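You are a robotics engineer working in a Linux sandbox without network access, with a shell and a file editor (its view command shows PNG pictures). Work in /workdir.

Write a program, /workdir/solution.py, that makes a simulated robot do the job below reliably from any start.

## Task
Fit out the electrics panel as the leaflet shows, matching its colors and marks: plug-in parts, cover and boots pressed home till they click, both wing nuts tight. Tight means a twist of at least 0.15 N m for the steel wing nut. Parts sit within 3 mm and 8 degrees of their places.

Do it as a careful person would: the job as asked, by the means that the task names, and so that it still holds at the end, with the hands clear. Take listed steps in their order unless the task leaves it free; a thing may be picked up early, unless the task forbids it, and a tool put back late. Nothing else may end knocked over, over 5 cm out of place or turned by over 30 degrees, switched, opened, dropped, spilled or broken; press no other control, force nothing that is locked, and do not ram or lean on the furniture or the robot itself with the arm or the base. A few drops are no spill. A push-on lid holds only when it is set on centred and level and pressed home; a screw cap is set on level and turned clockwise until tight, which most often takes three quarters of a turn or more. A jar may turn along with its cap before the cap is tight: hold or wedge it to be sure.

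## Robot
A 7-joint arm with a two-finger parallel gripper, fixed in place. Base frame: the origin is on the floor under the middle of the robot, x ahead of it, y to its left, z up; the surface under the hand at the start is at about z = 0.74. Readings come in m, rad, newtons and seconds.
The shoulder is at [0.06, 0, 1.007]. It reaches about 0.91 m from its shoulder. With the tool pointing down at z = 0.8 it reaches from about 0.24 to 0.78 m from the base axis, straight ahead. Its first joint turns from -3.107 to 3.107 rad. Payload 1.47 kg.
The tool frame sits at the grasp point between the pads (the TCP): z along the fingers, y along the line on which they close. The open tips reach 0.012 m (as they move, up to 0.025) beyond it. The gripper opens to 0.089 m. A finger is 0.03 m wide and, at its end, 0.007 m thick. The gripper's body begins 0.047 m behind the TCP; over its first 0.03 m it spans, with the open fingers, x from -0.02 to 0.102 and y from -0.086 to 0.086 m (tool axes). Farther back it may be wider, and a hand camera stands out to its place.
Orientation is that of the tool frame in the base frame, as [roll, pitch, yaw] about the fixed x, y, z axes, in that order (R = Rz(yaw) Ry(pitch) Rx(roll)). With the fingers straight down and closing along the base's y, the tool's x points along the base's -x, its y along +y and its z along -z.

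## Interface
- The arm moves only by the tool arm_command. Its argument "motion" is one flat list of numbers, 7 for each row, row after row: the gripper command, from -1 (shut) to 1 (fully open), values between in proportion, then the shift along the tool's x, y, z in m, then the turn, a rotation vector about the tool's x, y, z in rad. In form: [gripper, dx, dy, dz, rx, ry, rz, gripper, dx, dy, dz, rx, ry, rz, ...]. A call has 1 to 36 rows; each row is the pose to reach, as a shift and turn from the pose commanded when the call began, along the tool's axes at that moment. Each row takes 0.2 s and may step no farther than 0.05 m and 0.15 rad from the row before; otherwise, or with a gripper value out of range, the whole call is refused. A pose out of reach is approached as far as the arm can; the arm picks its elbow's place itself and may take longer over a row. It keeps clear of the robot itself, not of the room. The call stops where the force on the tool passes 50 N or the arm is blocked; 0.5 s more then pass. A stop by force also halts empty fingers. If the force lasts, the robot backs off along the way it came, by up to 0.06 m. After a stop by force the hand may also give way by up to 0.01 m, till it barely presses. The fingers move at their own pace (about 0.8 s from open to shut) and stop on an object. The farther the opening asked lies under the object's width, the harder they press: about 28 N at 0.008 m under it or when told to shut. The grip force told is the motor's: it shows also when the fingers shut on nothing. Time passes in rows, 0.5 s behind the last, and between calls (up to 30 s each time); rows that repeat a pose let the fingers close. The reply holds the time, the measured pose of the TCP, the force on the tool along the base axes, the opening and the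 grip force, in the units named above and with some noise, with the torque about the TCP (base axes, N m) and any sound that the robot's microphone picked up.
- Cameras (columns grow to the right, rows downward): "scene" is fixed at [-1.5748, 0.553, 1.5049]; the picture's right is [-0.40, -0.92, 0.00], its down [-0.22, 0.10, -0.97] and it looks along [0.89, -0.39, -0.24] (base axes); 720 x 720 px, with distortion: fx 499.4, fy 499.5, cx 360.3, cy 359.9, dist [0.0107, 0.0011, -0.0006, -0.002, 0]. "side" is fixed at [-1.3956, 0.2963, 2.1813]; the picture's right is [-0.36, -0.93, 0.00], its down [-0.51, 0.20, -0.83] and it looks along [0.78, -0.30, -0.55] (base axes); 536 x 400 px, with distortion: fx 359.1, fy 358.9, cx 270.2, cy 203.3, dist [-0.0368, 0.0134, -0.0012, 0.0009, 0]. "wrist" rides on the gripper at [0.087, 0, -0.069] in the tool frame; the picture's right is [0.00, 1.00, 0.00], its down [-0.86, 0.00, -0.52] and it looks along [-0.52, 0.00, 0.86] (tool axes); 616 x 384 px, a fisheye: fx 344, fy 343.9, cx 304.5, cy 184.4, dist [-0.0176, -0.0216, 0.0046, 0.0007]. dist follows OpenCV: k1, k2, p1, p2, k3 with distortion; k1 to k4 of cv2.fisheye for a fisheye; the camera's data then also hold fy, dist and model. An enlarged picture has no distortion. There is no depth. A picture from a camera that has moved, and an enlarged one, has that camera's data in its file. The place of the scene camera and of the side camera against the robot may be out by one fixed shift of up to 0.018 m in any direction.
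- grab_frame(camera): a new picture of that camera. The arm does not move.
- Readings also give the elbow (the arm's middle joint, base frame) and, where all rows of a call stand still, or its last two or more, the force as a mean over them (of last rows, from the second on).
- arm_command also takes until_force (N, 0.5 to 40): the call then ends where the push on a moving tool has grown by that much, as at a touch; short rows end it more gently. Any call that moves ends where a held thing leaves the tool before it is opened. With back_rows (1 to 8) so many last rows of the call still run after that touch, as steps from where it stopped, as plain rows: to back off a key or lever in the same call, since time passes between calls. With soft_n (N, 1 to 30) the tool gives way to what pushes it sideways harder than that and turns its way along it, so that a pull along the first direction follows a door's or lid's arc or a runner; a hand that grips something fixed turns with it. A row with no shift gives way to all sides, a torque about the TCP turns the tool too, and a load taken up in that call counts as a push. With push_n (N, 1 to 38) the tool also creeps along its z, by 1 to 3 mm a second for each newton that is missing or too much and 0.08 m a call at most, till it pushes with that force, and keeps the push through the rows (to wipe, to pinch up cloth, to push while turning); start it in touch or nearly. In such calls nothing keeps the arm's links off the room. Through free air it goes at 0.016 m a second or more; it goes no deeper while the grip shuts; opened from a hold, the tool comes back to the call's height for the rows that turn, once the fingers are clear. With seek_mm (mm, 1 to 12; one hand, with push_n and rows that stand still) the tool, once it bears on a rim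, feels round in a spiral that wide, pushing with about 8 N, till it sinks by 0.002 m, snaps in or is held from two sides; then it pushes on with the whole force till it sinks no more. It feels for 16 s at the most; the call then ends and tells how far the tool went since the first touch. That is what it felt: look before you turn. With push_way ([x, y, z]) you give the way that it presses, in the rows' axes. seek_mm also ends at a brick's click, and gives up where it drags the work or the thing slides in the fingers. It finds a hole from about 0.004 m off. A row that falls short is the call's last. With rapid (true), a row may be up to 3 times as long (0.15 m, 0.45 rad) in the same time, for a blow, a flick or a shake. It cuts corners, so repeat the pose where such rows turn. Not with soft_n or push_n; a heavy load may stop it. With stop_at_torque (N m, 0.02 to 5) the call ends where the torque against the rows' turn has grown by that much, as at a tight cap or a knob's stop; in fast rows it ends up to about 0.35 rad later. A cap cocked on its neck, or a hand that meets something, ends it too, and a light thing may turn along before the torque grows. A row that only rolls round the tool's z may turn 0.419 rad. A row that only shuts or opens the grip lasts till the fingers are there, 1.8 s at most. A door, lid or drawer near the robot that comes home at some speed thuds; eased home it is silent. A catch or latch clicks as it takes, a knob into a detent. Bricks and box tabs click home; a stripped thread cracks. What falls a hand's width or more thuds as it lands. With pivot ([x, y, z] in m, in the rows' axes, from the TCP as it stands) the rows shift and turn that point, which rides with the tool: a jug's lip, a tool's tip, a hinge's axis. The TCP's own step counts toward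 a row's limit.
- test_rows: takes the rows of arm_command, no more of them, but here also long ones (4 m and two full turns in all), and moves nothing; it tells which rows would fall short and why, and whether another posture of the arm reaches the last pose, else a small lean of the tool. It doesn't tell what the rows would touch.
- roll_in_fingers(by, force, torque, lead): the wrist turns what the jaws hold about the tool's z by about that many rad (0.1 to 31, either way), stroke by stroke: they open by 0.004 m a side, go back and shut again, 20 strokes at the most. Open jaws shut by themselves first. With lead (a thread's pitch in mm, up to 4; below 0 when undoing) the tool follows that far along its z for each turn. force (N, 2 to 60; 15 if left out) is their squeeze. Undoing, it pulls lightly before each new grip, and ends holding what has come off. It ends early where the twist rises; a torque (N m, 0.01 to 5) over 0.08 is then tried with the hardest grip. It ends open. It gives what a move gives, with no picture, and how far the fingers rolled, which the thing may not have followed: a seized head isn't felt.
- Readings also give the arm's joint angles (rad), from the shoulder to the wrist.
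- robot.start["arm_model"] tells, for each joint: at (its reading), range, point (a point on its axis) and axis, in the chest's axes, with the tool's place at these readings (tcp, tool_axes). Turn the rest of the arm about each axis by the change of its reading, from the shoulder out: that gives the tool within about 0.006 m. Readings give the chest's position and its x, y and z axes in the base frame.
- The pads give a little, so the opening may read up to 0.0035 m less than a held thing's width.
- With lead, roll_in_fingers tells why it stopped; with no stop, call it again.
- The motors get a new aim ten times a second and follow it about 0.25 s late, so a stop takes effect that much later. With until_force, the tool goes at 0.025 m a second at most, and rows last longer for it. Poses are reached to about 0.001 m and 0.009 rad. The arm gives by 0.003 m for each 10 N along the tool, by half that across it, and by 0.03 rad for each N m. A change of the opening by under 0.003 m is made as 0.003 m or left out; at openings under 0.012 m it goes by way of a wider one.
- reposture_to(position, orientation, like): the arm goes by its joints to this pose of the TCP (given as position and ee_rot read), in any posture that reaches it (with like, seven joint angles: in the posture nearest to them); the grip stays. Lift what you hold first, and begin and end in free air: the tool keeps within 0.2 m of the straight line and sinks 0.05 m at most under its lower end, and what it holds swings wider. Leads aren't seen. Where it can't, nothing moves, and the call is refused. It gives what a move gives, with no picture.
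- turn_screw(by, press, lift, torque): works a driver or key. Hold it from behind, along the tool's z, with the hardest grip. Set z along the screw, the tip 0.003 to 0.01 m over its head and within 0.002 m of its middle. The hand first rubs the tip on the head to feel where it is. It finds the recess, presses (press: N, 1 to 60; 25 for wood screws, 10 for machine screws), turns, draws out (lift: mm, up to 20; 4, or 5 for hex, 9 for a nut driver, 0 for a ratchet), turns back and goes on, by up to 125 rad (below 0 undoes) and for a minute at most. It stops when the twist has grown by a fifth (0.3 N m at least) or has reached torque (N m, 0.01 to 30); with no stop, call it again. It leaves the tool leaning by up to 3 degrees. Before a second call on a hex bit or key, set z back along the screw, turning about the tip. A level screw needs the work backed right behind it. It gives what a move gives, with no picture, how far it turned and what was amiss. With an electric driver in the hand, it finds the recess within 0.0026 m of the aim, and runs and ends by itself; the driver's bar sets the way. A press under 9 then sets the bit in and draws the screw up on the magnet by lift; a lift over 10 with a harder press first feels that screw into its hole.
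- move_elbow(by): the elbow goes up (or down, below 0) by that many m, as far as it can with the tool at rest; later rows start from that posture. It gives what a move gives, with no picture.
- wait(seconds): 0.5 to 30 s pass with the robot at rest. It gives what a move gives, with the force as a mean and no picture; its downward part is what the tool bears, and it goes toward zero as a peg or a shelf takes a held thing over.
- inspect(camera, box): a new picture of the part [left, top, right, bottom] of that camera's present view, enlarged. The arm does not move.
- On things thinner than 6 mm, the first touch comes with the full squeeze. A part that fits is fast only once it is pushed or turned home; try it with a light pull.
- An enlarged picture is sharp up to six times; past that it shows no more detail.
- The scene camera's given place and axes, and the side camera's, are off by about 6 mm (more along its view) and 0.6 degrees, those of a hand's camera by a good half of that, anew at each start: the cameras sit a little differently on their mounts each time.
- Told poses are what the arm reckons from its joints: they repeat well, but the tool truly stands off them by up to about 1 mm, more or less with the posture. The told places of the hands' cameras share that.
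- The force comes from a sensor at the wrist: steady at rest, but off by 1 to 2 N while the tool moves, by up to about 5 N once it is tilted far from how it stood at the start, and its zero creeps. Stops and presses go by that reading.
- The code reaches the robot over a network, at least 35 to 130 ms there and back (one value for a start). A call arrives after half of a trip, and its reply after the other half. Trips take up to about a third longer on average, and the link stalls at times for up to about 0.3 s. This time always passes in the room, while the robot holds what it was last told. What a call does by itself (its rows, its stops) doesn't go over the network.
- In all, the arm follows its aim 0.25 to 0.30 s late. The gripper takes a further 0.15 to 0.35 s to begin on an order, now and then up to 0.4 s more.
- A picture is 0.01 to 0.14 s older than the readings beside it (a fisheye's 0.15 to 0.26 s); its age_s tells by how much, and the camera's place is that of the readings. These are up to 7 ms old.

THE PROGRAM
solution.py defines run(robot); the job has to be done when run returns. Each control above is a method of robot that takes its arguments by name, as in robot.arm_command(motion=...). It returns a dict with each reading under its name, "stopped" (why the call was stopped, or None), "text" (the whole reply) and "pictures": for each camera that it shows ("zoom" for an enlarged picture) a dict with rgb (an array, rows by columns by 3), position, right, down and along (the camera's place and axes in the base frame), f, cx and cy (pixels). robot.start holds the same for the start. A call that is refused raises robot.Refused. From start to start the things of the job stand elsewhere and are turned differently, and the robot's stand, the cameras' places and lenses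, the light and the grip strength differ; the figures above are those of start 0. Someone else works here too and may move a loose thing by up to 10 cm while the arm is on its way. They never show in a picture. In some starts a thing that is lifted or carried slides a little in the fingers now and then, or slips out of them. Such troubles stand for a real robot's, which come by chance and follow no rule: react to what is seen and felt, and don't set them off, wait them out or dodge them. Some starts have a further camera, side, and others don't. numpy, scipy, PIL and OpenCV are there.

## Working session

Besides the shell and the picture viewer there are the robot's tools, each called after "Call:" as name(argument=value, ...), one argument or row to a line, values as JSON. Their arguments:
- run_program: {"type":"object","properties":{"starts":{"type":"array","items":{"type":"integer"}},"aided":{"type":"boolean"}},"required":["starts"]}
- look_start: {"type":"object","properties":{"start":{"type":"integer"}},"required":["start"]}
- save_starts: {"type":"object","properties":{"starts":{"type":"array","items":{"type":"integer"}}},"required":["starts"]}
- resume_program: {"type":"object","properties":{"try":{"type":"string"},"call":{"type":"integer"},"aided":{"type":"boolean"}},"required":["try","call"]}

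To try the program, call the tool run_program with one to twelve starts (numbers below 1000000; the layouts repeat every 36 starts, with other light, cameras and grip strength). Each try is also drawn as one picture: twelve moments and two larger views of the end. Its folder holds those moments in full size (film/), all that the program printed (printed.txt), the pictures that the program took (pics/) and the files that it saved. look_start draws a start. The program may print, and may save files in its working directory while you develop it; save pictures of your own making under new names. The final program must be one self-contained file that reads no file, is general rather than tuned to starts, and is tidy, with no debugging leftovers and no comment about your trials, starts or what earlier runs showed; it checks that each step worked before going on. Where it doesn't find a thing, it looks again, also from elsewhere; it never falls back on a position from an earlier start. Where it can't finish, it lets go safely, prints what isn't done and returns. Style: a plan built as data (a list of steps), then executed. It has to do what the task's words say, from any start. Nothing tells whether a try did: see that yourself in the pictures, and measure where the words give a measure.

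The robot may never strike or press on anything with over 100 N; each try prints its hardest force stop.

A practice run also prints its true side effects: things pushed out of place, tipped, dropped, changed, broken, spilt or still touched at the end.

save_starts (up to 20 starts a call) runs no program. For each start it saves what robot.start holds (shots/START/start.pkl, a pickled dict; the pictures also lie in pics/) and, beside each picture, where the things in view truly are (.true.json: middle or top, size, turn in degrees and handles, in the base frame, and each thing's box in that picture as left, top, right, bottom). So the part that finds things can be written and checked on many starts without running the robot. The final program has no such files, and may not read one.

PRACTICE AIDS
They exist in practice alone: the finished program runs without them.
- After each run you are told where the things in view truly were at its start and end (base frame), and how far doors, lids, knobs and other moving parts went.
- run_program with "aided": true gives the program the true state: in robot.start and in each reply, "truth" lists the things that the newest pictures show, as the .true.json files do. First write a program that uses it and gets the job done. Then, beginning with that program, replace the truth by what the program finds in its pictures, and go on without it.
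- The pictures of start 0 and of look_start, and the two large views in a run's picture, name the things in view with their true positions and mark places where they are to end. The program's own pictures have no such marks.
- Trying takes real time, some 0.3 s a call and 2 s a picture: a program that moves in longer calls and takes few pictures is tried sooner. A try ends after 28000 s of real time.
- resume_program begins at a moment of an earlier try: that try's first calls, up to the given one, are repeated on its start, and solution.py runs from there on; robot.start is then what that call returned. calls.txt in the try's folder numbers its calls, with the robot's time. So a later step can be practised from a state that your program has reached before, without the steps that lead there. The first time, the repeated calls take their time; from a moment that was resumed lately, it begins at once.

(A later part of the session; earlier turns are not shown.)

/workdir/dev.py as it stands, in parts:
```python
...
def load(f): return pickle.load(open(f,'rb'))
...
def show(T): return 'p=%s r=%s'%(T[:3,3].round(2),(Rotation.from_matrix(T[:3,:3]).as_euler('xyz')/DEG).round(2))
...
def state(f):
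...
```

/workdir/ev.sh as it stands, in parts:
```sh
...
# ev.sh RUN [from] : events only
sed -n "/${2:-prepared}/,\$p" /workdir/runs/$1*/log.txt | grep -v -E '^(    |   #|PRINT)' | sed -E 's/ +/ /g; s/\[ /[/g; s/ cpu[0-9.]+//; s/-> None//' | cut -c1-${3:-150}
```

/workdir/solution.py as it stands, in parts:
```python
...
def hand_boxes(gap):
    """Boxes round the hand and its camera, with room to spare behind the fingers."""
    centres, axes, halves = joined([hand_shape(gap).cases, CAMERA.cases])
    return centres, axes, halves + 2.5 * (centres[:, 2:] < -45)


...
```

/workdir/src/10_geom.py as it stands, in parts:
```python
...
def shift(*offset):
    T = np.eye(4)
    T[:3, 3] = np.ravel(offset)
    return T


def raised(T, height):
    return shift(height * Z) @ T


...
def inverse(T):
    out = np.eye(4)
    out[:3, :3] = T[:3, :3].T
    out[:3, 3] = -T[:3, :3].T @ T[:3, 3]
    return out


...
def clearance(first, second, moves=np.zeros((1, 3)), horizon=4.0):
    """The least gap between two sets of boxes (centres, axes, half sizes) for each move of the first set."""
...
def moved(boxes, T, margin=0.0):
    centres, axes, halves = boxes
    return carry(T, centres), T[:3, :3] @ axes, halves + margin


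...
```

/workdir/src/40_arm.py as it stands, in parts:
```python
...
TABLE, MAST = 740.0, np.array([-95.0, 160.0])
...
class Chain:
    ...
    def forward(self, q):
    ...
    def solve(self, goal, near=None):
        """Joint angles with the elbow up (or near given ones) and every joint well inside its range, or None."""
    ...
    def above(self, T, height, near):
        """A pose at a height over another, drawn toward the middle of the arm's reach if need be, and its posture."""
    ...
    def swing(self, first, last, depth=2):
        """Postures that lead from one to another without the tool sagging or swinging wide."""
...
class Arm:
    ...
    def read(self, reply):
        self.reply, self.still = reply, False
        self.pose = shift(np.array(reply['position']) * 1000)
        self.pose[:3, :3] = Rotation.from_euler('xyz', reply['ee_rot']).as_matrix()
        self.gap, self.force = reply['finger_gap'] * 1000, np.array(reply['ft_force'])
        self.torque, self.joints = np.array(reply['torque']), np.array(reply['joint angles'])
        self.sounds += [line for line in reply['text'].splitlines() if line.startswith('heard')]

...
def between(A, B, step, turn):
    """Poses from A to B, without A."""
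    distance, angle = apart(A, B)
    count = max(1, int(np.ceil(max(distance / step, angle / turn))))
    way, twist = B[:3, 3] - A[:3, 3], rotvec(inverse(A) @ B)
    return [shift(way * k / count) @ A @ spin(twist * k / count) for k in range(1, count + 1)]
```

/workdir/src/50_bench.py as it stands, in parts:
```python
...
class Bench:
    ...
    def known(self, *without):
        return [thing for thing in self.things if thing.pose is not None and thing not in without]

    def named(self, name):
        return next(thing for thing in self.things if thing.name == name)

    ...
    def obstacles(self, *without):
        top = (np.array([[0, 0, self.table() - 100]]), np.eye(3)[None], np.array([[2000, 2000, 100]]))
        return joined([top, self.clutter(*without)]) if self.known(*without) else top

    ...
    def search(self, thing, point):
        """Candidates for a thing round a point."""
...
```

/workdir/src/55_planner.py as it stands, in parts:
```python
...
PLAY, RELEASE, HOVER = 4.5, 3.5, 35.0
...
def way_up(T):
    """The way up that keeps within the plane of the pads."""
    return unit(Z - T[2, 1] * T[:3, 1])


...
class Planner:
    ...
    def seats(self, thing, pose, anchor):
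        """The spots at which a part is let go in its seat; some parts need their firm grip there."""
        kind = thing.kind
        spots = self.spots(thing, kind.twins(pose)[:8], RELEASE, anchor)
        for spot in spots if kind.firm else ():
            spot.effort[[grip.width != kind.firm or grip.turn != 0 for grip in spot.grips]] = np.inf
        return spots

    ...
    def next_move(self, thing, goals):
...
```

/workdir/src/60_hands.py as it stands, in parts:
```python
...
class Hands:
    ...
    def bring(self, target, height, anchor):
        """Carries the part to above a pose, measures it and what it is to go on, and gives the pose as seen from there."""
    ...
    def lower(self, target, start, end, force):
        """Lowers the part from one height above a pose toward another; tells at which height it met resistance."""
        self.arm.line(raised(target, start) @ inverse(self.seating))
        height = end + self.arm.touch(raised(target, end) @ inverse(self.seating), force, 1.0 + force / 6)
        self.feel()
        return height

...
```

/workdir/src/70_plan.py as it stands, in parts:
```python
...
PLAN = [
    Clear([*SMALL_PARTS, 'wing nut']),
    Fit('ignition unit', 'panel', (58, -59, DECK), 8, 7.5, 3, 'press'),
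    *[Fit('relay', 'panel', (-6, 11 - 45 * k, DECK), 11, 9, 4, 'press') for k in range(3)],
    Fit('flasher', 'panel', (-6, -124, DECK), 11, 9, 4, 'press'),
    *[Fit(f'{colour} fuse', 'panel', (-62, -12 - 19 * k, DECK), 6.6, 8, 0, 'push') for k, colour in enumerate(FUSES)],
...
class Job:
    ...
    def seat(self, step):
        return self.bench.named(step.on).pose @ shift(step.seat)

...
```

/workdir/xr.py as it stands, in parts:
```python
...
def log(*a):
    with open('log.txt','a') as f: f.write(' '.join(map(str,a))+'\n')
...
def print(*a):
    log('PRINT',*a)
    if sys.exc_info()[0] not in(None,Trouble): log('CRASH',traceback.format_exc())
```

```bash
cd /workdir; ls runs/049_start95/*.pkl | tr '\n' ' '; cat > /tmp/a.py <<'E'
exec(open('/workdir/dev.py').read())
import os
f=sorted(glob.glob('/workdir/runs/049_start95/state*.pkl'),key=lambda s:int(s.split('state')[1][:-4]))[-1]
j=state(f); a,b,p=j.arm,j.bench,j.planner; S=load(f); a.aim=S['aim']; a.joints=a.chain.solve(a.aim); a.gap=87
P=b.panel.pose
for t in b.things: 
    if t.name in('leaflet','cradle','ignition unit','cover'): print(t.name,show(inverse(P)@t.pose))
t=b.named('ignition unit'); step=PLAN[1]
goals=p.seats(t,raised(j.seat(step),step.proud),b.panel); m=p.next_move(t,goals)
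goal=t.pose@m.hold; G=shift(HOVER*way_up(goal))@goal; print(m.cost,show(inverse(P)@G),a.chain.solve(G),a.chain.solve(goal))
obs=b.obstacles(); hand=hand_boxes(87); ch=a.chain
for h in (0,60,90,130,180,240,320,400):
    (start,first),(end,last)=ch.above(a.aim,TABLE+h,a.joints),ch.above(G,TABLE+h,ch.solve(G))
    stops=ch.swing(first,last)
    way=[ch.forward(q) for x,y in zip([first]+stops,stops) for q in np.linspace(x,y,2+int(abs(y-x).max()/0.07))]
    print(h,end[:3,3]-G[:3,3],min(clearance(moved(hand,T),obs,horizon=13)[0] for T,_,_ in way),[round(clearance(moved(hand,T),obs)[0],1) for T in between(G,end,12,1)])
for o in b.known(): print(o.name,round(clearance(moved(hand,G),moved(o.shape.cases,o.pose),horizon=30)[0],1),end='; ')
E
python3 /tmp/a.py
```

```text
runs/049_start95/state103.pkl runs/049_start95/state108.pkl runs/049_start95/state138.pkl runs/049_start95/state143.pkl runs/049_start95/state153.pkl runs/049_start95/state169.pkl runs/049_start95/state205.pkl runs/049_start95/state58.pkl runs/049_start95/v0003.pkl runs/049_start95/v0006.pkl runs/049_start95/v0009.pkl runs/049_start95/v0012.pkl runs/049_start95/v0015.pkl runs/049_start95/v0019.pkl runs/049_start95/v0022.pkl runs/049_start95/v0025.pkl runs/049_start95/v0028.pkl runs/049_start95/v0031.pkl runs/049_start95/v0034.pkl runs/049_start95/v0037.pkl runs/049_start95/v0040.pkl runs/049_start95/v0043.pkl runs/049_start95/v0046.pkl runs/049_start95/v0049.pkl runs/049_start95/v0052.pkl runs/049_start95/v0055.pkl runs/049_start95/v0058.pkl runs/049_start95/v0061.pkl runs/049_start95/v0064.pkl runs/049_start95/v0074.pkl runs/049_start95/v0077.pkl runs/049_start95/v0080.pkl runs/049_start95/v0083.pkl runs/049_start95/v0086.pkl runs/049_start95/v0089.pkl runs/049_start95/v0092.pkl runs/049_start95/v0095.pkl runs/049_start95/v0099.pkl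 runs/049_start95/v0108.pkl runs/049_start95/v0115.pkl runs/049_start95/v0118.pkl runs/049_start95/v0123.pkl runs/049_start95/v0128.pkl runs/049_start95/v0134.pkl runs/049_start95/v0143.pkl runs/049_start95/v0150.pkl runs/049_start95/v0153.pkl runs/049_start95/v0156.pkl runs/049_start95/v0159.pkl runs/049_start95/v0165.pkl runs/049_start95/v0173.pkl runs/049_start95/v0178.pkl runs/049_start95/v0181.pkl runs/049_start95/v0184.pkl runs/049_start95/v0187.pkl runs/049_start95/v0190.pkl runs/049_start95/v0195.pkl runs/049_start95/v0196.pkl runs/049_start95/v0200.pkl runs/049_start95/v0203.pkl leaflet p=[260.  84.   0.] r=[ 0.  0. -7.]
ignition unit p=[ 333.02 -188.19    3.22] r=[ 0.08 17.22 37.11]
cover p=[  39.09 -330.     -1.61] r=[ -0.17  -0.1  107.5 ]
cradle p=[  25.18 -236.64   -1.35] r=[ 0.14 -0.14  0.22]
3.636142465648017 p=[ 328.07 -192.03   59.83] r=[-179.89  -42.78   37.01] [-0.38  1.29  0.09  0.69  0.72  0.87 -1.42] [-0.38  1.38  0.09  0.62  0.73  0.86 -1.43]
0 [0. 0. 0.] -1.5032970034885977 [np.float64(-1.5)]
60 [0. 0. 0.] -1.5032970034885977 [np.float64(-1.5)]
90 [ 0.    0.   29.63] -1.1380507425251096 [np.float64(-1.5), np.float64(-1.4), np.float64(-1.1)]
130 [ 0.    0.   69.63] 2.6119181615310936 [np.float64(-1.5), np.float64(-1.4), np.float64(-0.4), np.float64(1.1), np.float64(2.6), np.float64(2.6)]
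180 [  0.     0.   119.63] -0.8194738052721675 [np.float64(-1.5), np.float64(-1.4), np.float64(-0.3), np.float64(1.3), np.float64(2.6), np.float64(2.6), np.float64(2.7), np.float64(3.1), np.float64(2.0), np.float64(-0.8)]
240 [  0.     0.   179.63] 2.043105611636406 [np.float64(-1.5), np.float64(-1.4), np.float64(-0.3), np.float64(1.3), np.float64(2.6), np.float64(2.6), np.float64(2.7), np.float64(3.1), np.float64(2.0), np.float64(-0.8), np.float64(-3.7), np.float64(-6.5), np.float64(-6.9), np.float64(-2.8), np.float64(1.9)]
320 [-43.93   9.77 259.63] 13 [np.float64(-1.7), np.float64(-1.8), np.float64(-2.0), np.float64(-2.2), np.float64(-2.3), np.float64(-2.5), np.float64(-2.7), np.float64(-3.9), np.float64(-7.8), np.float64(-7.4), np.float64(-2.9), np.float64(-2.7), np.float64(-2.5), np.float64(-2.3), np.float64(-2.1), np.float64(-1.9), np.float64(-1.7), np.float64(1.0), np.float64(4.0), np.float64(4.0), np.float64(4.0), np.float64(4.0)]
400 [-87.85  19.54 339.63] 13 [np.float64(-1.8), np.float64(-1.9), np.float64(-1.7), np.float64(-1.5), np.float64(-1.3), np.float64(-1.2), np.float64(-2.9), np.float64(-7.2), np.float64(-9.0), np.float64(-3.3), np.float64(-0.3), np.float64(-0.1), np.float64(0.1), np.float64(0.3), np.float64(-1.5), np.float64(-3.9), np.float64(-5.2), np.float64(1.3), np.float64(4.0), np.float64(4.0), np.float64(4.0), np.float64(4.0), np.float64(4.0), np.float64(4.0), np.float64(4.0), np.float64(4.0), np.float64(4.0), np.float64(4.0), np.float64(4.0), np.float64(4.0)]
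panel 30; leaflet 0.6; rest 30; pad 30; rack 30; battery 30; bar 30; ignition unit 12.8; cover 30; flasher 30; cradle 30; relay 30; relay 30; relay 30; red boot 30; black boot 30; green fuse 30; red fuse 30; yellow fuse 30; beige fuse 30; blue fuse 30; white fuse 30; wing nut 30; wing nut 30; 
```

```bash
cd /workdir; grep -E 'examine\(rack\)|after step|PRINT' runs/049_start84/log.txt | sed -E 's/ +/ /g; s/\[ /[/g; s/ cpu[0-9.]+//' | cut -c1-100 | sed -n '6,32p'; for s in 72 83 101 93; do echo "## $s"; grep -B7 -A2 'passed its limit' runs/049_start$s/log.txt | sed -E 's/ +/ /g; s/\[ /[/g; s/ cpu[0-9.]+//' | cut -c1-165; done
```

```text
=== snapshot 318 after step 5 flasher t 443 real 580 cpu 70 MB 334
examine(rack) -> 0.71 p[-151.6 -286.1 -0.9] r[0.2 0. -0. ]
=== snapshot 407 after step 6 green fuse t 558 real 693 cpu 76 MB 334
examine(rack) -> 0.70 p[-151.4 -286.2 -0.9] r[0.2 0. -0. ]
PRINT trying again: the red fuse does not go in
examine(rack) -> 0.67 p[-150.9 -286.8 -1. ] r[0.2 0. 0.3]
=== snapshot 577 after step 7 red fuse t 783 real 896 cpu 87 MB 334
examine(rack) -> 0.71 p[-150.8 -284.8 -0.9] r[0.2 0. 0.4]
PRINT trying again: the yellow fuse is not in the fingers
examine(rack) -> 0.16 p[-131. -310. -1.] r[0.2 0. -0.9]
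examine(rack) -> 0.67 p[-134.4 -448.5 -1.5] r[0.2 0. -0.8]
=== snapshot 828 after step 8 yellow fuse t 1133 real 1220 cpu 136 MB 334
examine(rack) -> 0.69 p[-134.7 -451.4 -1.5] r[0.2 0. -0.1]
=== snapshot 921 after step 9 beige fuse t 1253 real 1325 cpu 143 MB 334
examine(rack) -> 0.70 p[-134.7 -452. -1.5] r[0.2 0. 0. ]
PRINT trying again: the blue fuse does not go in
examine(rack) -> 0.70 p[-133.8 -452.5 -1.5] r[0.2 0. -0.4]
=== snapshot 1089 after step 10 blue fuse t 1471 real 1517 cpu 150 MB 334
examine(rack) -> 0.69 p[-133.9 -453.2 -1.5] r[0.2 0. 0.4]
PRINT trying again: the white fuse does not go in
examine(rack) -> 0.69 p[-133.7 -453.3 -1.5] r[0.2 0. 0.5]
=== snapshot 1285 after step 11 white fuse t 1713 real 1730 cpu 160 MB 334
=== snapshot 1323 after step 12 cover t 1766 real 1777 cpu 162 MB 334
=== snapshot 1377 after step 13 pad t 1855 real 1860 cpu 175 MB 334
=== snapshot 1409 after step 14 battery t 1900 real 1896 cpu 178 MB 334
=== snapshot 1439 after step 15 bar t 1949 real 1935 cpu 181 MB 334
PRINT trying again: the wing nut does not take its thread
## 72
 #155 t236 arm2 p[-6. 11.6 82.5] F[-2.3 -2.9 11.1] M[-0.16 0.18 0. ] g0.0 
 #156 t237 arm2 p[-5.8 11.6 81.2] F[-2.1 -3. 11.7] M[-0.17 0.21 0.02] g0.0 
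 #157 t238 arm2 p[-6.3 11.8 80.8] F[-3.6 -3.7 16.2] M[-0.22 0.2 0.01] g0.0 
 #158 t239 arm2 p[-6.5 12.1 80.4] F[-3.7 -4.4 19.4] M[-0.3 0.3 0.01] g0.0 
 #159 t240 arm2 p[-6.7 11.9 80. ] F[-4. -4.5 22.7] M[-0.3 0.3 -0.01] g0.0 
 #160 t241 arm2 p[-6.8 12.1 79.7] F[-4.3 -4.5 25.2] M[-0.31 0.28 0.01] g0.0 
 #161 t242 arm2 p[-6.9 12.1 79.3] F[-4.4 -4.9 27.9] M[-0.31 0.33 0. ] g0.0 
 #162 t243 arm2 p[-6.3 11.6 75.7] F[0.6 0. 0.3] M[-0.01 0.1 0.01] g0.0 stopped in row 2: the force on the tool passed its limit at 50 N (the readings are from after 
 #164 t245 arm1 p[-6.3 11.5 75.8] F[-0.3 -1. 1.6] M[0.02 0.05 0.01] g0.0 
 #165 t246 arm2 p[-7.8 11. 109.4] F[0.3 -0.1 0. ] M[0.01 0.03 0.01] g0.0 
## 83
 #296 t472 arm2 p[-4.3 -34.5 81.6] F[-2.6 -2.3 9.9] M[-0.09 0.13 0.03] g0.0 
 #297 t473 arm2 p[-5.4 -34.6 80.2] F[-3.1 -2.3 11.9] M[-0.13 0.17 0.04] g0.0 
 #298 t474 arm2 p[-5.3 -34.8 79.9] F[-4.3 -3.3 15.2] M[-0.21 0.22 0.04] g0.0 
 #299 t476 arm2 p[-5.4 -35. 79.6] F[-4.6 -3.3 17.7] M[-0.18 0.25 0.04] g0.0 
 #300 t477 arm2 p[-5.4 -34.7 79.2] F[-4.8 -4.1 20.8] M[-0.23 0.3 0.04] g0.0 
 #301 t478 arm2 p[-5.5 -34.5 78.6] F[-4.9 -4.1 23. ] M[-0.21 0.29 0.04] g0.0 
 #302 t479 arm2 p[-5.7 -34.8 78.3] F[-5.4 -3.8 25.8] M[-0.24 0.28 0.03] g0.0 
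 #303 t480 arm2 p[-6.2 -34.2 74.6] F[-0.5 -0.3 1. ] M[0.03 -0.05 0.04] g0.0 stopped in row 2: the force on the tool passed its limit at 50 N (the readings are from a
 #305 t482 arm1 p[-4.6 -34.9 74.6] F[0.2 -0.2 1.2] M[0.02 -0.03 0.03] g0.0 
 #306 t483 arm2 p[-5.3 -33.8 109.6] F[-0.4 -0.2 0.2] M[0.01 -0.04 0.02] g0.0 
## 101
 #381 t554 arm2 p[-4. -79. 82.4] F[-3.2 0.5 10.3] M[-0.02 0.23 0.03] g0.0 
 #382 t555 arm2 p[-4.9 -79.1 80.8] F[-3.1 0.6 11. ] M[-0.06 0.19 0.03] g0.0 
 #383 t556 arm2 p[-4.6 -79.4 80.5] F[-5. 0.8 16.2] M[-0.03 0.41 0.03] g0.0 
 #384 t557 arm2 p[-4.7 -79.3 79.9] F[-5.3 0.3 19.2] M[0.01 0.4 0.03] g0.0 
 #385 t558 arm2 p[-4.5 -79.2 79.3] F[-6.8 0.4 23.1] M[0.01 0.46 0.02] g0.0 
 #386 t559 arm2 p[-4.7 -79.1 78.8] F[-7.2 1. 26.8] M[0.01 0.51 0.03] g0.0 
 #387 t560 arm2 p[-5. -78.9 78.7] F[-6.5 0.7 29.2] M[-0.08 0.5 0.02] g0.0 
 #388 t561 arm2 p[-5.5 -79.1 75.2] F[0.3 0.2 0.4] M[-0.02 0.04 0.03] g0.0 stopped in row 2: the force on the tool passed its limit at 50 N (the readings are from aft
 #390 t563 arm1 p[-5. -80. 75.5] F[0.4 0.5 0.4] M[-0.06 0.05 0.03] g0.0 
 #391 t564 arm2 p[-4.8 -79.1 109.5] F[0.5 0. 0.1] M[0.01 0.06 0.03] g0.0 
## 93
 #713 t996 rep p[-146.8 -230.4 146.6] F[-0.3 0.2 0.6] M[-0.01 -0.04 0.02] g27.9 
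examine(red fuse) -> 0.59 p[-150.2 -239.7 13.4] r[12.9 -0.2 0.2] TRUE[1.5 -0.7 -0.2] tilt0
next_move(red fuse) -> move 2.0 w5 -> L0 p[-62. -31. 26.] r[0. 0. 180.]
 #716 t999 arm2 p[-147. -230.5 146.4] F[-0.5 0.2 0.5] M[-0.01 -0.07 0.02] g13.9 
 #717 t1004 rep p[-150.4 -254.4 77.9] F[0. -0.4 0.3] M[0.05 0. 0.01] g13.9 
 #720 t1006 arm1 p[-150.5 -252.4 69.5] F[0.3 -0.1 -0.1] M[0.01 0.05 0.02] g13.9 
 #721 t1008 arm6 {'until_force': 6} p[-150.4 -246.8 43.3] F[0.1 -0.1 0. ] M[0.01 0.02 0.02] g13.9 
 #722 t1009 arm2 p[-150.8 -247.1 43.7] F[0. -0.2 1.3] M[-0.03 0.01 0.03] g5.3 stopped in row 1: the force on the tool passed its limit at 50 N (the readings are from
 #723 t1010 arm3 p[-151.5 -254.9 78. ] F[0.1 -0.2 0.1] M[0.02 0.02 0.01] g5.3 
take(red fuse) -> None pick L13 R12
```

```bash
cd /workdir; grep -h -A12 'passed its limit' runs/049_start72/text.txt | head -14 | cut -c1-330; ls runs/049_start72 | grep -v -E '^(v[0-9]|state)'; sed -n '/after step 7/,/examine(rack) -> 0.16/p' runs/049_start84/log.txt | sed -E 's/ +/ /g; s/\[ /[/g; s/ cpu[0-9.]+//' | cut -c1-165 | sed -n '28,100p'
```

```text
stopped in row 2: the force on the tool passed its limit at 50 N (the readings are from after the stop); the commanded pose is now the measured one
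# 164 t: 245.3
position: [0.3781, 0.419, 0.8156]
ee_rot: [3.14, 0.002, 0.782]
ft_force: [-0.3, -1.0, 1.6]
torque: [0.02, 0.05, 0.01]
finger_gap: 0.0
finger_force: 22.7
joint angles: [0.892, 0.387, 0.031, 1.998, -0.019, 0.757, 0.152]
elbow: [0.159, 0.1251, 1.2589]
joints allow a turn about the tool's z of: [3.491, -3.84]
chest position: [0.0, 0.0001, 1.0071]
chest axes: [[1.0, 0.0, 0.0], [0.0, 1.0, 0.0], [0.0, 0.0, 1.0]]
calls.txt
film
film.png
log.txt
pics
printed.txt
solution.py
text.txt
 #615 t829 arm1 p[-84.5 -128.2 74. ] F[-0.6 -0.1 -0.2] M[0.05 -0.08 -0.04] g28.0 
 #616 t831 arm6 {'until_force': 6} p[-83.9 -128.2 47.2] F[-0.9 -0.1 0.1] M[0.03 -0.11 -0.04] g28.0 
 #617 t832 arm2 p[-84. -128.3 47. ] F[-0.8 0. -0.3] M[0.03 -0.1 -0.03] g18.8 
 #618 t833 arm3 p[-84.3 -128.7 81.8] F[-0.7 -0.3 -0.4] M[0.07 -0.08 -0.04] g18.8 
take(yellow fuse) -> None pick L21d
 #619 t834 arm1 p[-84.8 -128.7 89.4] F[-1. -0.1 -0.2] M[0.03 -0.11 -0.05] g18.8 
 #620 t836 rep p[-185.8 -107.4 89.8] F[-0.6 -0.5 0.2] M[0.1 -0.07 0.03] g18.8 
 #621 t838 rep p[-151.2 -194.9 88.9] F[0. -2.5 0.5] M[0.24 0.07 0.22] g18.8 
 #622 t839 arm2 p[-150.6 -195.4 58.3] F[0.4 -2.2 0.6] M[0.23 0.1 0.17] g18.8 
bring() -> p[-150.7 -209.9 14.3] r[0.2 0. 0.4] in-hand change p[3.2 0. 3.6] r[0. 13.3 -0. ] TRUE[-2.9 2.8 -1. ] tilt9
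 #626 t842 arm3 p[-151.3 -196.4 54.9] F[-0.3 -2.5 0.4] M[0.3 0.02 0.22] g18.8 
 #627 t844 arm8 {'until_force': 3} p[-149.9 -196.7 50. ] F[-0.5 -2.5 0.5] M[0.28 0. 0.22] g18.8 stopped in row 6: FORCE 
lower() -> 4.76
 #628 t844 arm1 p[-150. -197.2 58.8] F[-0.2 -2.2 0. ] M[0.24 0. 0.18] g18.8 
 #629 t845 arm1 p[-150.6 -195.1 55.5] F[-0.1 -2. 0.2] M[0.24 0.03 0.17] g18.8 
 #630 t847 arm8 {'until_force': 3} p[-150.6 -195.9 50.3] F[-0.1 -2.2 0.4] M[0.27 0.04 0.18] g18.8 stopped in row 6: FORCE 
lower() -> 5.06
 #631 t848 arm1 p[-150.8 -196. 58.4] F[0. -2.1 0.1] M[0.24 0.02 0.16] g18.8 
 #632 t848 arm1 p[-150.8 -198.2 54.9] F[-0.1 -1.9 0.4] M[0.23 0.03 0.16] g18.8 
 #633 t850 arm8 {'until_force': 3} p[-150.3 -198.1 50.4] F[-0.2 -2.1 0.8] M[0.28 0.06 0.17] g18.8 stopped in row 6: FORCE 
lower() -> 5.16
 #634 t851 arm1 p[-150.5 -198.4 58.9] F[-0.1 -2.5 0.1] M[0.27 0.01 0.19] g18.8 
 #635 t852 arm1 p[-152.5 -196.8 54.3] F[-0.2 -2.3 0.4] M[0.29 0.03 0.19] g18.8 
 #636 t854 arm8 {'until_force': 3} p[-151.2 -196.8 50.2] F[-0.2 -2.4 0.5] M[0.3 0.04 0.21] g18.8 stopped in row 5: FORCE 
lower() -> 4.96
 #637 t854 arm1 p[-152.3 -196.8 58.6] F[0. -2.2 0.1] M[0.24 0.04 0.16] g18.8 
 #638 t855 arm1 p[-149.4 -197. 55.2] F[-0.2 -2. 0.4] M[0.25 0.03 0.18] g18.8 
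 #639 t857 arm8 {'until_force': 3} p[-149.1 -196.9 50.2] F[-0.6 -2.3 0.5] M[0.29 -0.01 0.23] g18.8 stopped in row 5: FORCE 
lower() -> 4.96
 #640 t858 arm1 p[-149.7 -196.9 58.8] F[-0.5 -2.1 0.2] M[0.24 -0.01 0.2 ] g18.8 
 #641 t858 arm1 p[-152. -194.1 54.5] F[-0.3 -2.4 0.3] M[0.28 0.02 0.21] g18.8 
 #642 t860 arm8 {'until_force': 3} p[-150.9 -194.9 50.2] F[-0.5 -2.1 0.8] M[0.29 0.02 0.2 ] g18.8 stopped in row 6: FORCE 
lower() -> 4.86
 #643 t861 arm1 p[-151. -195.3 59.1] F[-0.5 -2.6 -0.1] M[0.26 -0.03 0.23] g18.8 
 #644 t862 arm1 p[-150.2 -199.6 54.7] F[-0.1 -2.1 0.4] M[0.26 0.04 0.17] g18.8 
 #645 t864 arm8 {'until_force': 3} p[-149.3 -199.4 50.3] F[-0.5 -2.5 0.2] M[0.28 -0.01 0.23] g18.8 stopped in row 6: FORCE 
lower() -> 5.06
 #646 t864 arm1 p[-150.4 -199.1 58.6] F[0. -2.4 0.5] M[0.3 0.07 0.18] g19.2 
 #647 t865 arm1 p[-149.6 -194. 55.1] F[0.3 -2.7 0.3] M[0.32 0.07 0.19] g19.2 
 #648 t868 arm8 {'until_force': 3} p[-150.4 -195. 43.4] F[-0.6 -2.5 0.3] M[0.29 -0.01 0.24] g19.2 
lower() -> -1.94
 #649 t869 arm2 p[-150.3 -194.9 43.4] F[-0.5 -2.5 0.6] M[0.31 0.01 0.23] g28.0 
 #650 t870 arm3 p[-150.5 -194.9 78.9] F[-0.4 -2.6 0.3] M[0.29 -0.01 0.23] g28.0 
 #651 t874 rep p[-140.2 -214.5 146.1] F[-0.5 -0.3 -0.3] M[0.05 -0.04 -0.01] g28.0 
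 #654 t877 rep p[-149.3 -198.2 146.2] F[-0.3 -1.2 0. ] M[0.18 -0.02 0.03] g28.0 
examine(yellow fuse) -> 0.30 p[-150.1 -213.3 6.3] r[0.2 0. 8.5] TRUE[1.6 -0.9 -6.9] tilt90
 #657 t883 rep p[-150.8 -240.7 373.3] F[-0.9 -0.5 0.1] M[0.09 -0.11 0.02] g28.0 
 #660 t888 rep p[-132.1 -188.4 372.8] F[-0.4 -0.2 -0.2] M[0.03 -0.04 -0.01] g28.0 
search(yellow fuse) -> [13]
 #663 t904 rep p[-147. -231.3 145.1] F[-0.4 0.3 -0.5] M[-0.03 -0.02 0. ] g28.0 
 #666 t907 rep p[-138.3 -213.8 146. ] F[-0.5 -0.9 0.1] M[0.13 -0.05 0.01] g28.0 
examine(yellow fuse) -> 0.28 p[-149. -220.6 13.7] r[90.2 -0. 12.7] TRUE[-6.8 4.9 -11.5] tilt90
 #669 t911 rep p[-145.2 -225.9 146.1] F[0. 0.3 -0.3] M[-0.03 0.02 0. ] g28.0 
 #672 t915 rep p[-137. -208.8 145.8] F[-0.4 -0.9 0.1] M[0.14 -0.04 0. ] g28.0 
examine(yellow fuse) -> 0.31 p[-148.8 -220.4 16.8] r[90.2 -0. 12.6] TRUE[-6.8 4.7 -14.6] tilt90
 #675 t919 rep p[11.4 -258.1 143.1] F[-0.8 -1.1 0. ] M[0.17 -0.11 0.04] g28.0 
 #678 t922 rep p[23. -271.3 142.5] F[-0.2 -0.4 -0.2] M[0.05 -0.02 0. ] g28.0 
examine(yellow fuse) -> 0.24 p[12.9 -266.4 6.7] r[0.2 0. -0.1] TRUE[-150.9 -79.4 -7.6] tilt90
 #681 t927 rep p[79.2 -413.9 425.1] F[-1. -1.1 0.2] M[0.16 -0.11 0.04] g28.0 
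 #684 t931 rep p[-164.2 -403.8 425.5] F[-0.6 -1.7 0.1] M[0.25 -0.06 0.08] g28.0 
 #687 t934 rep p[-175. -202. 425.6] F[-0.8 -1. 0. ] M[0.14 -0.07 0.02] g28.0 
 #690 t937 rep p[73.9 -208.4 425.7] F[-0.6 -1.1 0.1] M[0.16 -0.07 0.03] g28.0 
 #693 t939 rep p[72.7 -6.4 426.1] F[-0.6 -0.9 0.2] M[0.13 -0.06 0. ] g28.0 
 #696 t942 rep p[-177. -9.1 425.9] F[-1.1 -0.5 -0.1] M[0.08 -0.14 -0.03] g28.0 
 #699 t945 rep p[-168.8 185.7 424.8] F[-1.2 -0.9 -0.2] M[0.14 -0.15 -0.06] g28.0 
 #702 t949 rep p[75.4 197.7 425.2] F[-0.8 -0.6 0.2] M[0.09 -0.09 -0.03] g28.0 
 #705 t953 rep p[-4. 341.2 394.9] F[-0.8 0.1 0.2] M[-0.03 -0.07 -0.07] g28.0 
 #708 t955 rep p[-159.1 394.9 425.4] F[-0.8 0.3 -0.2] M[-0.03 -0.08 -0.04] g28.0 
overlook() -> [10]
 #711 t978 rep p[-14.7 57.9 285.1] F[-0.5 -0.5 -0.1] M[0.08 -0.05 -0.01] g28.0 
 #712 t979 rep p[-148. -228.8 145.3] F[-0.9 -0.1 -0.8] M[0.03 -0.09 -0.02] g28.0 
 #715 t984 rep p[-139. -212.9 145.2] F[-0.6 -0.9 -0.2] M[0.13 -0.07 0.01] g28.0 
examine(yellow fuse) -> 0.29 p[-149. -220.6 16.8] r[90.2 -0. 12.6] TRUE[-6.7 5. -14.6] tilt90
```

```bash
cd /workdir; sed -n '/#724 /,/after step 8/p' runs/049_start84/log.txt | sed -E 's/ +/ /g; s/\[ /[/g; s/ cpu[0-9.]+//' | cut -c1-165 | head -32; cat runs/049_start72/printed.txt | head; grep -i -B1 -A3 '^ *162\b' runs/049_start72/calls.txt | cut -c1-200; python3 - <<'E'
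import cv2,numpy as np,glob
fs=[f for f in sorted(glob.glob('/workdir/runs/049_start84/v0[67]*.jpg')) if int(f[-8:-4]) in (625,653,656,665,668,727,734,737,740,743,745,746)]
print(fs)
ims=[cv2.resize(cv2.imread(f),(400,400)) for f in fs][:8]
while len(ims)%4: ims.append(ims[0]*0)
cv2.imwrite('/workdir/m.png',np.vstack([np.hstack(ims[i:i+4]) for i in range(0,len(ims),4)]))
E
```

```text
 #724 t997 rep p[-147.8 -228.4 75.7] F[-0.4 -0.3 -0.3] M[0.06 -0.05 0. ] g28.0 
 #727 t999 arm1 p[-147.8 -231.4 68. ] F[-0.4 -0.6 -0.2] M[0.11 -0.05 0. ] g28.0 
 #728 t1001 arm6 {'until_force': 6} p[-147.5 -230.4 40.7] F[-0.5 -0.4 -0.1] M[0.08 -0.05 -0.01] g28.0 
 #729 t1002 arm2 p[-147.6 -230.3 40.8] F[-0.5 -0.4 -0.1] M[0.08 -0.06 -0.01] g8.0 
 #730 t1003 arm3 p[-147.5 -230.5 75.6] F[-0.1 -0.5 -0.2] M[0.08 0. -0.01] g8.0 
take TROUBLE the yellow fuse is not in the fingers
PRINT trying again: the yellow fuse is not in the fingers
 #731 t1005 arm3 p[-147.8 -230.4 111.5] F[-0.5 -0.5 -0.1] M[0.08 -0.05 -0.01] g8.0 
recover() -> None
 #732 t1007 rep p[-84. -321.3 237. ] F[-0.6 -0.3 -0.1] M[0.06 -0.06 -0.02] g8.0 
 #735 t1010 rep p[-127.4 -213.3 237.6] F[-0.3 -1. 0.1] M[0.17 -0.03 0.02] g8.0 
examine(rack) -> 0.16 p[-131. -310. -1.] r[0.2 0. -0.9]
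 #738 t1015 rep p[-155.4 -315.4 358. ] F[-0.6 -1. 0.2] M[0.16 -0.06 0.01] g8.0 
 #741 t1020 rep p[-129.1 -265.9 357.6] F[-0.3 -0.5 0. ] M[0.1 -0.04 -0.01] g8.0 
search(rack) -> [8]
 #744 t1025 rep p[-77. -499.8 235.1] F[-0.4 0.1 0.1] M[-0.01 -0.04 0. ] g8.0 
 #747 t1028 rep p[-93.6 -384.4 235.9] F[-0.6 -0.9 0.1] M[0.16 -0.07 0.02] g8.0 
examine(rack) -> 0.67 p[-134.4 -448.5 -1.5] r[0.2 0. -0.8]
 #750 t1033 rep p[-146. -238.8 145.8] F[-0.3 0. 0.2] M[0.01 -0.03 -0.01] g8.0 
 #753 t1037 rep p[-137.3 -221.1 145.9] F[0.1 -0.8 0. ] M[0.13 0.04 -0.01] g8.0 
examine(yellow fuse) -> 0.74 p[-150.3 -212.9 1.8] r[90.2 -0. 13.6] TRUE[-0.4 0.5 0.4] tilt90
next_move(yellow fuse) -> move 1.2 w19 -> L0 p[-67.2 -109.3 28.5] r[90. 0. -45.]
 #756 t1040 arm2 p[-137.4 -221.4 145.9] F[0.1 -0.7 0.1] M[0.12 0.04 -0.01] g28.0 
 #757 t1043 rep p[-148.9 -220.6 60.3] F[-0.6 -0.6 0.1] M[0.1 -0.06 0. ] g28.0 
 #760 t1045 arm1 p[-148.6 -220.5 51.9] F[-0.2 -0.6 0.3] M[0.1 -0.02 0.01] g28.0 
 #761 t1047 arm6 {'until_force': 6} p[-148.7 -221.2 24.6] F[-0.6 -0.5 0. ] M[0.08 -0.06 0. ] g28.0 
 #762 t1049 arm2 p[-148.7 -221.2 24.7] F[-0.5 -0.5 0. ] M[0.09 -0.06 0. ] g18.8 
 #763 t1050 arm3 p[-148.8 -221.1 59.7] F[-0.8 -0.2 -0.2] M[0.04 -0.1 -0.01] g18.8 
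take(yellow fuse) -> None pick L0
 #764 t1052 rep p[-73.1 -115.1 64.7] F[-0.4 -0.5 0.1] M[0.08 -0.04 -0.01] g18.8 
bring() -> p[-67.6 -109.9 28.5] r[90. 0. -45.] in-hand change p[0.3 -0. 0.3] r[0. 0. -0.] TRUE[0.3 1.1 -0. ] tilt90
 #768 t1055 arm1 p[-73.6 -115.4 57.9] F[-0.6 -0.5 0. ] M[0.1 -0.07 -0.01] g18.8 
161 242.2 s arm_command
162 243.3 s arm_command
163 244.5 s wait
164 245.3 s arm_command
165 246.3 s arm_command
['/workdir/runs/049_start84/v0625.jpg', '/workdir/runs/049_start84/v0653.jpg', '/workdir/runs/049_start84/v0656.jpg', '/workdir/runs/049_start84/v0665.jpg', '/workdir/runs/049_start84/v0668.jpg', '/workdir/runs/049_start84/v0734.jpg', '/workdir/runs/049_start84/v0737.jpg', '/workdir/runs/049_start84/v0740.jpg', '/workdir/runs/049_start84/v0743.jpg', '/workdir/runs/049_start84/v0746.jpg']
```

View /workdir/m.png

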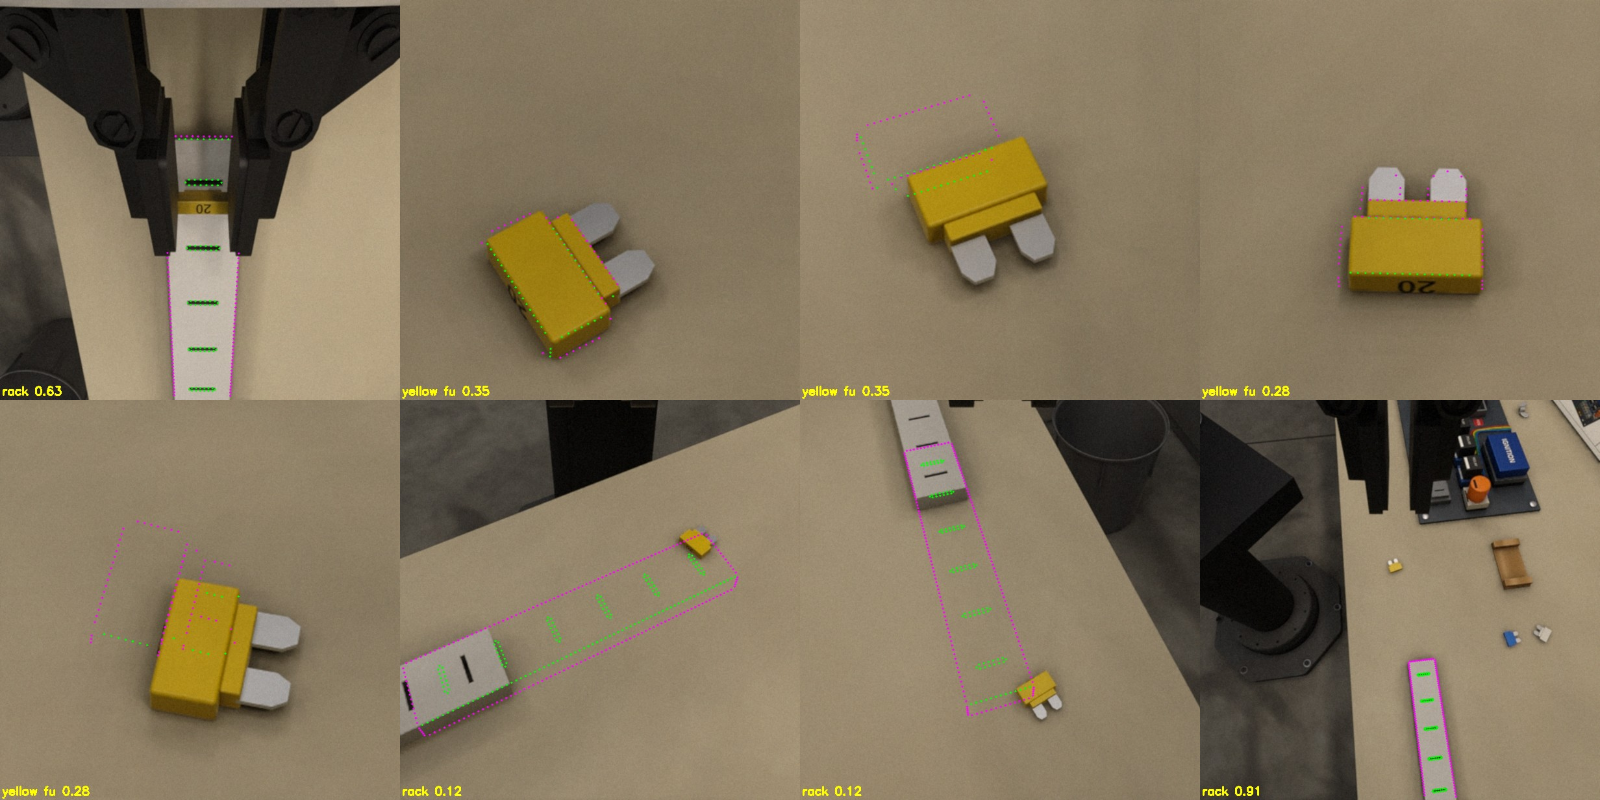

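```bash
cd /workdir; python3 - <<'E'
import glob,re,collections
C=collections.defaultdict(collections.Counter)
for f in sorted(glob.glob('runs/04[4-9]*/log.txt')):
    name=None; n=0; tgt=None; L=open(f).read().split('\n')
    for l in L:
        m=re.match(r'take\((.*?)\)',l)
        if m: name=m.group(1)
        if l.startswith('bring()'):
            p=re.search(r'p\[(.*?)\]',l).group(1).split(); tgt=('rack' if float(p[0])<-120 and 13<float(p[2])<17 else '') ; n=0
        if l.startswith('lower()'): n+=1
        if n and re.match(r'(examine|press|PRINT|===|start)',l):
            k=(name.split()[-1] if name else '')+' '+tgt
            C[k]['F' if 'does not go in' in l else n]+=1; n=0
for k,v in C.items(): print(k,dict(v))
E
sed -n '/after step 8/,/row 1 steps/p' runs/049_start93/log.txt | sed -E 's/ +/ /g; s/\[ /[/g; s/ cpu[0-9.]+//' | cut -c1-150 | tail -34 | head -24
```

```text
fuse  {1: 123}
boot  {1: 8}
cover  {1: 8, 3: 1}
nut  {1: 19}
unit  {1: 8}
relay  {2: 2, 1: 29}
flasher  {1: 9}
fuse rack {'F': 23, 1: 35, 4: 1, 2: 3, 8: 2, 9: 2, 3: 1}
pad  {1: 5}
battery  {1: 3, 3: 1}
bar  {1: 4}
 #1020 t1402 arm3 p[-149.2 -351.1 51.4] F[-0.2 0.2 -1.8] M[0.14 0.19 0.03] g18.9 
 #1021 t1403 arm8 {'until_force': 3} p[-149. -350.8 51.7] F[-0.4 0.1 -1.7] M[0.14 0.17 -0.01] g18.9 
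lower() -> 17.07
 #1022 t1404 arm1 p[-149.4 -351.8 48.6] F[-0.2 0.1 -1.5] M[0.11 0.17 0.02] g18.9 
 #1023 t1405 arm1 p[-149.9 -346.9 62.4] F[-0.4 0.2 -1.6] M[0.14 0.18 0. ] g18.9 
 #1024 t1406 arm8 {'until_force': 3} p[-149.6 -354.9 59.6] F[-0.4 0.2 -1.7] M[0.13 0.18 0.01] g18.9 
lower() -> 24.97
 #1025 t1408 arm1 p[-151. -354.8 47.5] F[-0.8 0.6 -2.8] M[0.19 0.22 -0.01] g18.9 
 #1026 t1409 arm2 p[-152.3 -341.1 68.7] F[0.1 0. -1.9] M[0.15 0.22 0.03] g18.9 
 #1027 t1411 arm8 {'until_force': 3} p[-148.6 -354.3 60.2] F[-0.3 0.1 -1.5] M[0.11 0.15 0.01] g18.9 
lower() -> 25.57
 #1028 t1412 arm1 p[-148.6 -354.5 60.3] F[-0.3 0. -1.5] M[0.12 0.16 -0.01] g18.9 
 #1029 t1413 arm2 p[-151.7 -339.5 80.9] F[-0.4 0.3 -1.8] M[0.13 0.19 0.01] g18.9 
 #1030 t1416 arm8 {'until_force': 3} p[-146.8 -356.7 72.6] F[-0.2 -0.5 -1.5] M[0.15 0.18 -0.04] g18.9 
lower() -> 38.07
 #1031 t1417 arm2 p[-146.8 -356.3 72.1] F[-0.1 -0.1 -1.6] M[0.13 0.18 0. ] g18.9 
 #1032 t1418 arm2 p[-155.4 -334.6 105.3] F[-0.5 0.1 -1.9] M[0.15 0.19 -0.02] g18.9 
 #1033 t1421 arm8 {'until_force': 3} p[-148.2 -357.1 97.3] F[-0.4 0.2 -1.7] M[0.14 0.18 0.02] g18.9 
lower() -> 62.77
 #1034 t1422 arm3 p[-149.2 -358.7 80.1] F[-0.3 -0.1 -1.8] M[0.15 0.18 -0.02] g18.9 
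 #1035 t1423 arm4 p[-153.9 -332.3 136.5] F[-0.2 -0.1 -2.1] M[0.18 0.21 -0.02] g18.9 
 #1036 t1426 arm8 {'until_force': 3} p[-146.4 -359. 129.5] F[-0.4 0.2 -1.6] M[0.12 0.17 0.01] g18.9 
lower() -> 94.97
 #1037 t1427 arm5 p[-147.5 -361.5 105.5] F[-0.1 0.1 -1.5] M[0.12 0.16 0.03] g18.9 
```

```bash
cd /workdir; sed -n '/#1008 /,/#1022 /p' runs/049_start93/log.txt | sed -E 's/ +/ /g; s/\[ /[/g; s/ cpu[0-9.]+//' | cut -c1-170;  for n in 1015 1016 1019 1020 1021 1023; do grep -A14 "^# $n " runs/049_start93/text.txt | grep -v -E 'chest|^$' | awk 'NR>1 && /^# /{exit} {print}' | grep -E '^#|joint an|short|elbow' | cut -c1-200 | tr '\n' ' '; echo; done
```

```text
# 1015 t: 1398.7 joint angles: [-0.166, 1.255, 0.089, 0.768, 0.653, 2.114, -2.436] elbow: [0.3521, -0.0441, 1.0479] 
# 1016 t: 1399.7 joint angles: [-0.164, 1.335, 0.094, 0.716, 0.635, 2.094, -2.454] elbow: [0.354, -0.043, 1.0249] 

# 1020 t: 1402.3 joint angles: [-0.262, 1.532, 0.51, 0.475, 0.347, 2.166, -2.281] elbow: [0.3509, -0.0519, 0.972] out of reach, approached as far as the arm can: row 2 (row 2: the arm is stretched; short by 0.005 m and 0.07 rad) 
# 1021 t: 1403.0 joint angles: [-0.286, 1.545, 0.614, 0.482, 0.257, 2.155, -2.253] elbow: [0.351, -0.054, 0.972] out of reach, approached as far as the arm can: row 1 (row 1: the arm is stretched; short by 0.004 m and 0.0 rad) 
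# 1023 t: 1404.7 joint angles: [-0.321, 1.429, 0.553, 0.67, 0.311, 2.086, -2.286] elbow: [0.35, -0.0681, 1.0041] 
```

```bash
cd /workdir; grep -n -B14 '#1020 ' runs/049_start93/log.txt | sed -E 's/ +/ /g; s/\[ /[/g; s/ cpu[0-9.]+//' | cut -c1-170;  for n in 1011 1012 1013 1014 1017 1018; do grep -A14 "^# $n " runs/049_start93/text.txt | grep -v -E 'chest|^$' | awk 'NR>1 && /^# /{exit} {print}' | grep -E '^#|joint an|short|elbow|ee_rot' | cut -c1-200 | tr '\n' ' '; echo; done; grep -h '^elbow' runs/04[5-9]*/text.txt | awk -F'[][, ]+' '{printf "%.2f\n",$4}' | sort -n | uniq -c | head -12 | tr '\n' ';'; grep -h -B8 'out of reach' runs/04[5-9]*/text.txt | grep -E 'joint an|elbow|out of' | cut -c1-140
```

```text
864-examine(beige fuse) -> 0.52 p[-59.1 -315.5 1.3] r[77.7 1.1 -49.9] TRUE[-0.9 0.5 -0.2] tilt90
865-next_move(beige fuse) -> move 3.9 w19 -> L70u p[-147.7 -330.3 14.1] r[-0.2 -0. -178.7]
866- #1005 t1382 arm2 p[-52.1 -328.9 132.1] F[-0.4 0.1 -0.2] M[-0.01 -0.06 0.03] g27.9 
867- #1006 t1385 rep p[-74.4 -330.3 61. ] F[-0.1 -0.8 0. ] M[0.12 0. 0.01] g27.9 
868- #1009 t1387 arm1 p[-74.2 -329.4 53.3] F[0.1 -0.5 -0.1] M[0.07 0.02 0.03] g27.9 
869- #1010 t1389 arm6 {'until_force': 6} p[-74.2 -328.2 26.3] F[0. -0.4 -0.1] M[0.05 0. 0.02] g27.9 
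870- #1011 t1390 arm2 p[-74.4 -328.3 26.3] F[0. -0.5 -0.1] M[0.08 0. 0.02] g18.9 
871- #1012 t1391 arm3 p[-73.6 -328. 61.5] F[-0.1 -0.8 -0.2] M[0.12 0. 0.02] g18.9 
872-take(beige fuse) -> None pick L8d
873- #1013 t1392 arm1 p[-74.3 -328.4 88.1] F[-0.1 -0.2 -0.3] M[0.02 0. 0.02] g18.9 
874- #1014 t1395 rep p[-93.9 -336.5 89. ] F[0. -0.2 -0.7] M[0.05 0.06 0.01] g18.9 
875- #1015 t1399 rep p[-147.2 -350.7 88.7] F[-0.4 0. -1.8] M[0.16 0.19 -0.01] g18.9 
876- #1016 t1400 arm2 p[-147.3 -350.6 56.2] F[-0.2 0. -1.6] M[0.14 0.17 0. ] g18.9 
877-bring() -> p[-148.1 -330.2 14.1] r[-0.2 -0. -178.7] in-hand change p[1. -0. 0.7] r[0. -11.7 -0. ] TRUE[-0.4 0.6 0.3] tilt12
878: #1020 t1402 arm3 p[-149.2 -351.1 51.4] F[-0.2 0.2 -1.8] M[0.14 0.19 0.03] g18.9 
# 1011 t: 1390.0 ee_rot: [3.122, 0.131, -1.662] joint angles: [0.309, 0.595, -0.058, 1.834, 0.253, 0.702, 1.731] elbow: [0.2589, 0.0601, 1.2199] 
# 1012 t: 1391.2 ee_rot: [3.122, 0.131, -1.662] joint angles: [0.318, 0.529, -0.07, 1.826, 0.237, 0.775, 1.749] elbow: [0.245, 0.0569, 1.2331] 
# 1013 t: 1392.0 ee_rot: [3.121, 0.131, -1.662] joint angles: [0.323, 0.482, -0.079, 1.813, 0.225, 0.834, 1.765] elbow: [0.234, 0.054, 1.2419] 
# 1014 t: 1395.2 ee_rot: [-2.585, 0.342, 0.361] joint angles: [0.068, 0.824, 0.012, 1.272, 0.435, 1.532, -0.311] elbow: [0.3099, 0.0179, 1.168] 


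      1 0.91;      2 0.96;      8 0.97;      4 0.99;      4 1.00;     11 1.01;     18 1.02;     23 1.03;     22 1.04;     29 1.05;     29 1.06;     47 1.07;joint angles: [0.688, 1.395, -0.377, 0.363, 0.026, 1.367, 1.489]
elbow: [0.3019, 0.1742, 1.01]
out of reach, approached as far as the arm can: row 3 (row 3: the arm is stretched; short by 0.012 m and 0.0 rad)
joint angles: [-0.262, 1.532, 0.51, 0.475, 0.347, 2.166, -2.281]
elbow: [0.3509, -0.0519, 0.972]
out of reach, approached as far as the arm can: row 2 (row 2: the arm is stretched; short by 0.005 m and 0.07 rad)
joint angles: [-0.286, 1.545, 0.614, 0.482, 0.257, 2.155, -2.253]
elbow: [0.351, -0.054, 0.972]
out of reach, approached as far as the arm can: row 1 (row 1: the arm is stretched; short by 0.004 m and 0.0 rad)
joint angles: [-0.271, 1.56, 0.613, 0.417, 0.265, 2.19, -2.241]
elbow: [0.351, -0.049, 0.967]
out of reach, approached as far as the arm can: row 4 (row 4: the arm is stretched; short by 0.003 m and 0.0 rad)
joint angles: [-0.293, 1.574, 0.738, 0.424, 0.161, 2.182, -2.208]
elbow: [0.3509, -0.051, 0.967]
out of reach, approached as far as the arm can: row 1 (row 1: the arm is stretched; short by 0.012 m and 0.0 rad)
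joint angles: [-0.293, 1.56, 0.75, 0.417, 0.164, 2.192, -2.187]
elbow: [0.351, -0.0498, 0.9721]
out of reach, approached as far as the arm can: row 1 (row 1: the arm is stretched; short by 0.012 m and 0.0 rad)
joint angles: [-0.262, 1.56, 0.648, 0.358, 0.26, 2.236, -2.199]
elbow: [0.352, -0.0459, 0.9682]
out of reach, approached as far as the arm can: row 2 (row 2: the arm is stretched; short by 0.015 m and 0.0 rad)
joint angles: [-0.286, 1.503, 0.675, 0.412, 0.26, 2.232, -2.166]
elbow: [0.352, -0.0519, 0.986]
out of reach, approached as far as the arm can: row 2 (row 2: the arm is stretched; short by 0.009 m and 0.0 rad)
joint angles: [-0.291, 1.497, 0.707, 0.391, 0.246, 2.255, -2.143]
elbow: [0.3531, -0.0519, 0.9889]
out of reach, approached as far as the arm can: row 4 (row 4: the arm is stretched; short by 0.01 m and 0.0 rad)
joint angles: [-0.342, 1.435, 1.054, 0.391, 0.072, 2.309, -1.937]
elbow: [0.352, -0.0562, 1.0209]
out of reach, approached as far as the arm can: row 4 (row 4: the arm is stretched; short by 0.019 m and 0.0 rad)
```

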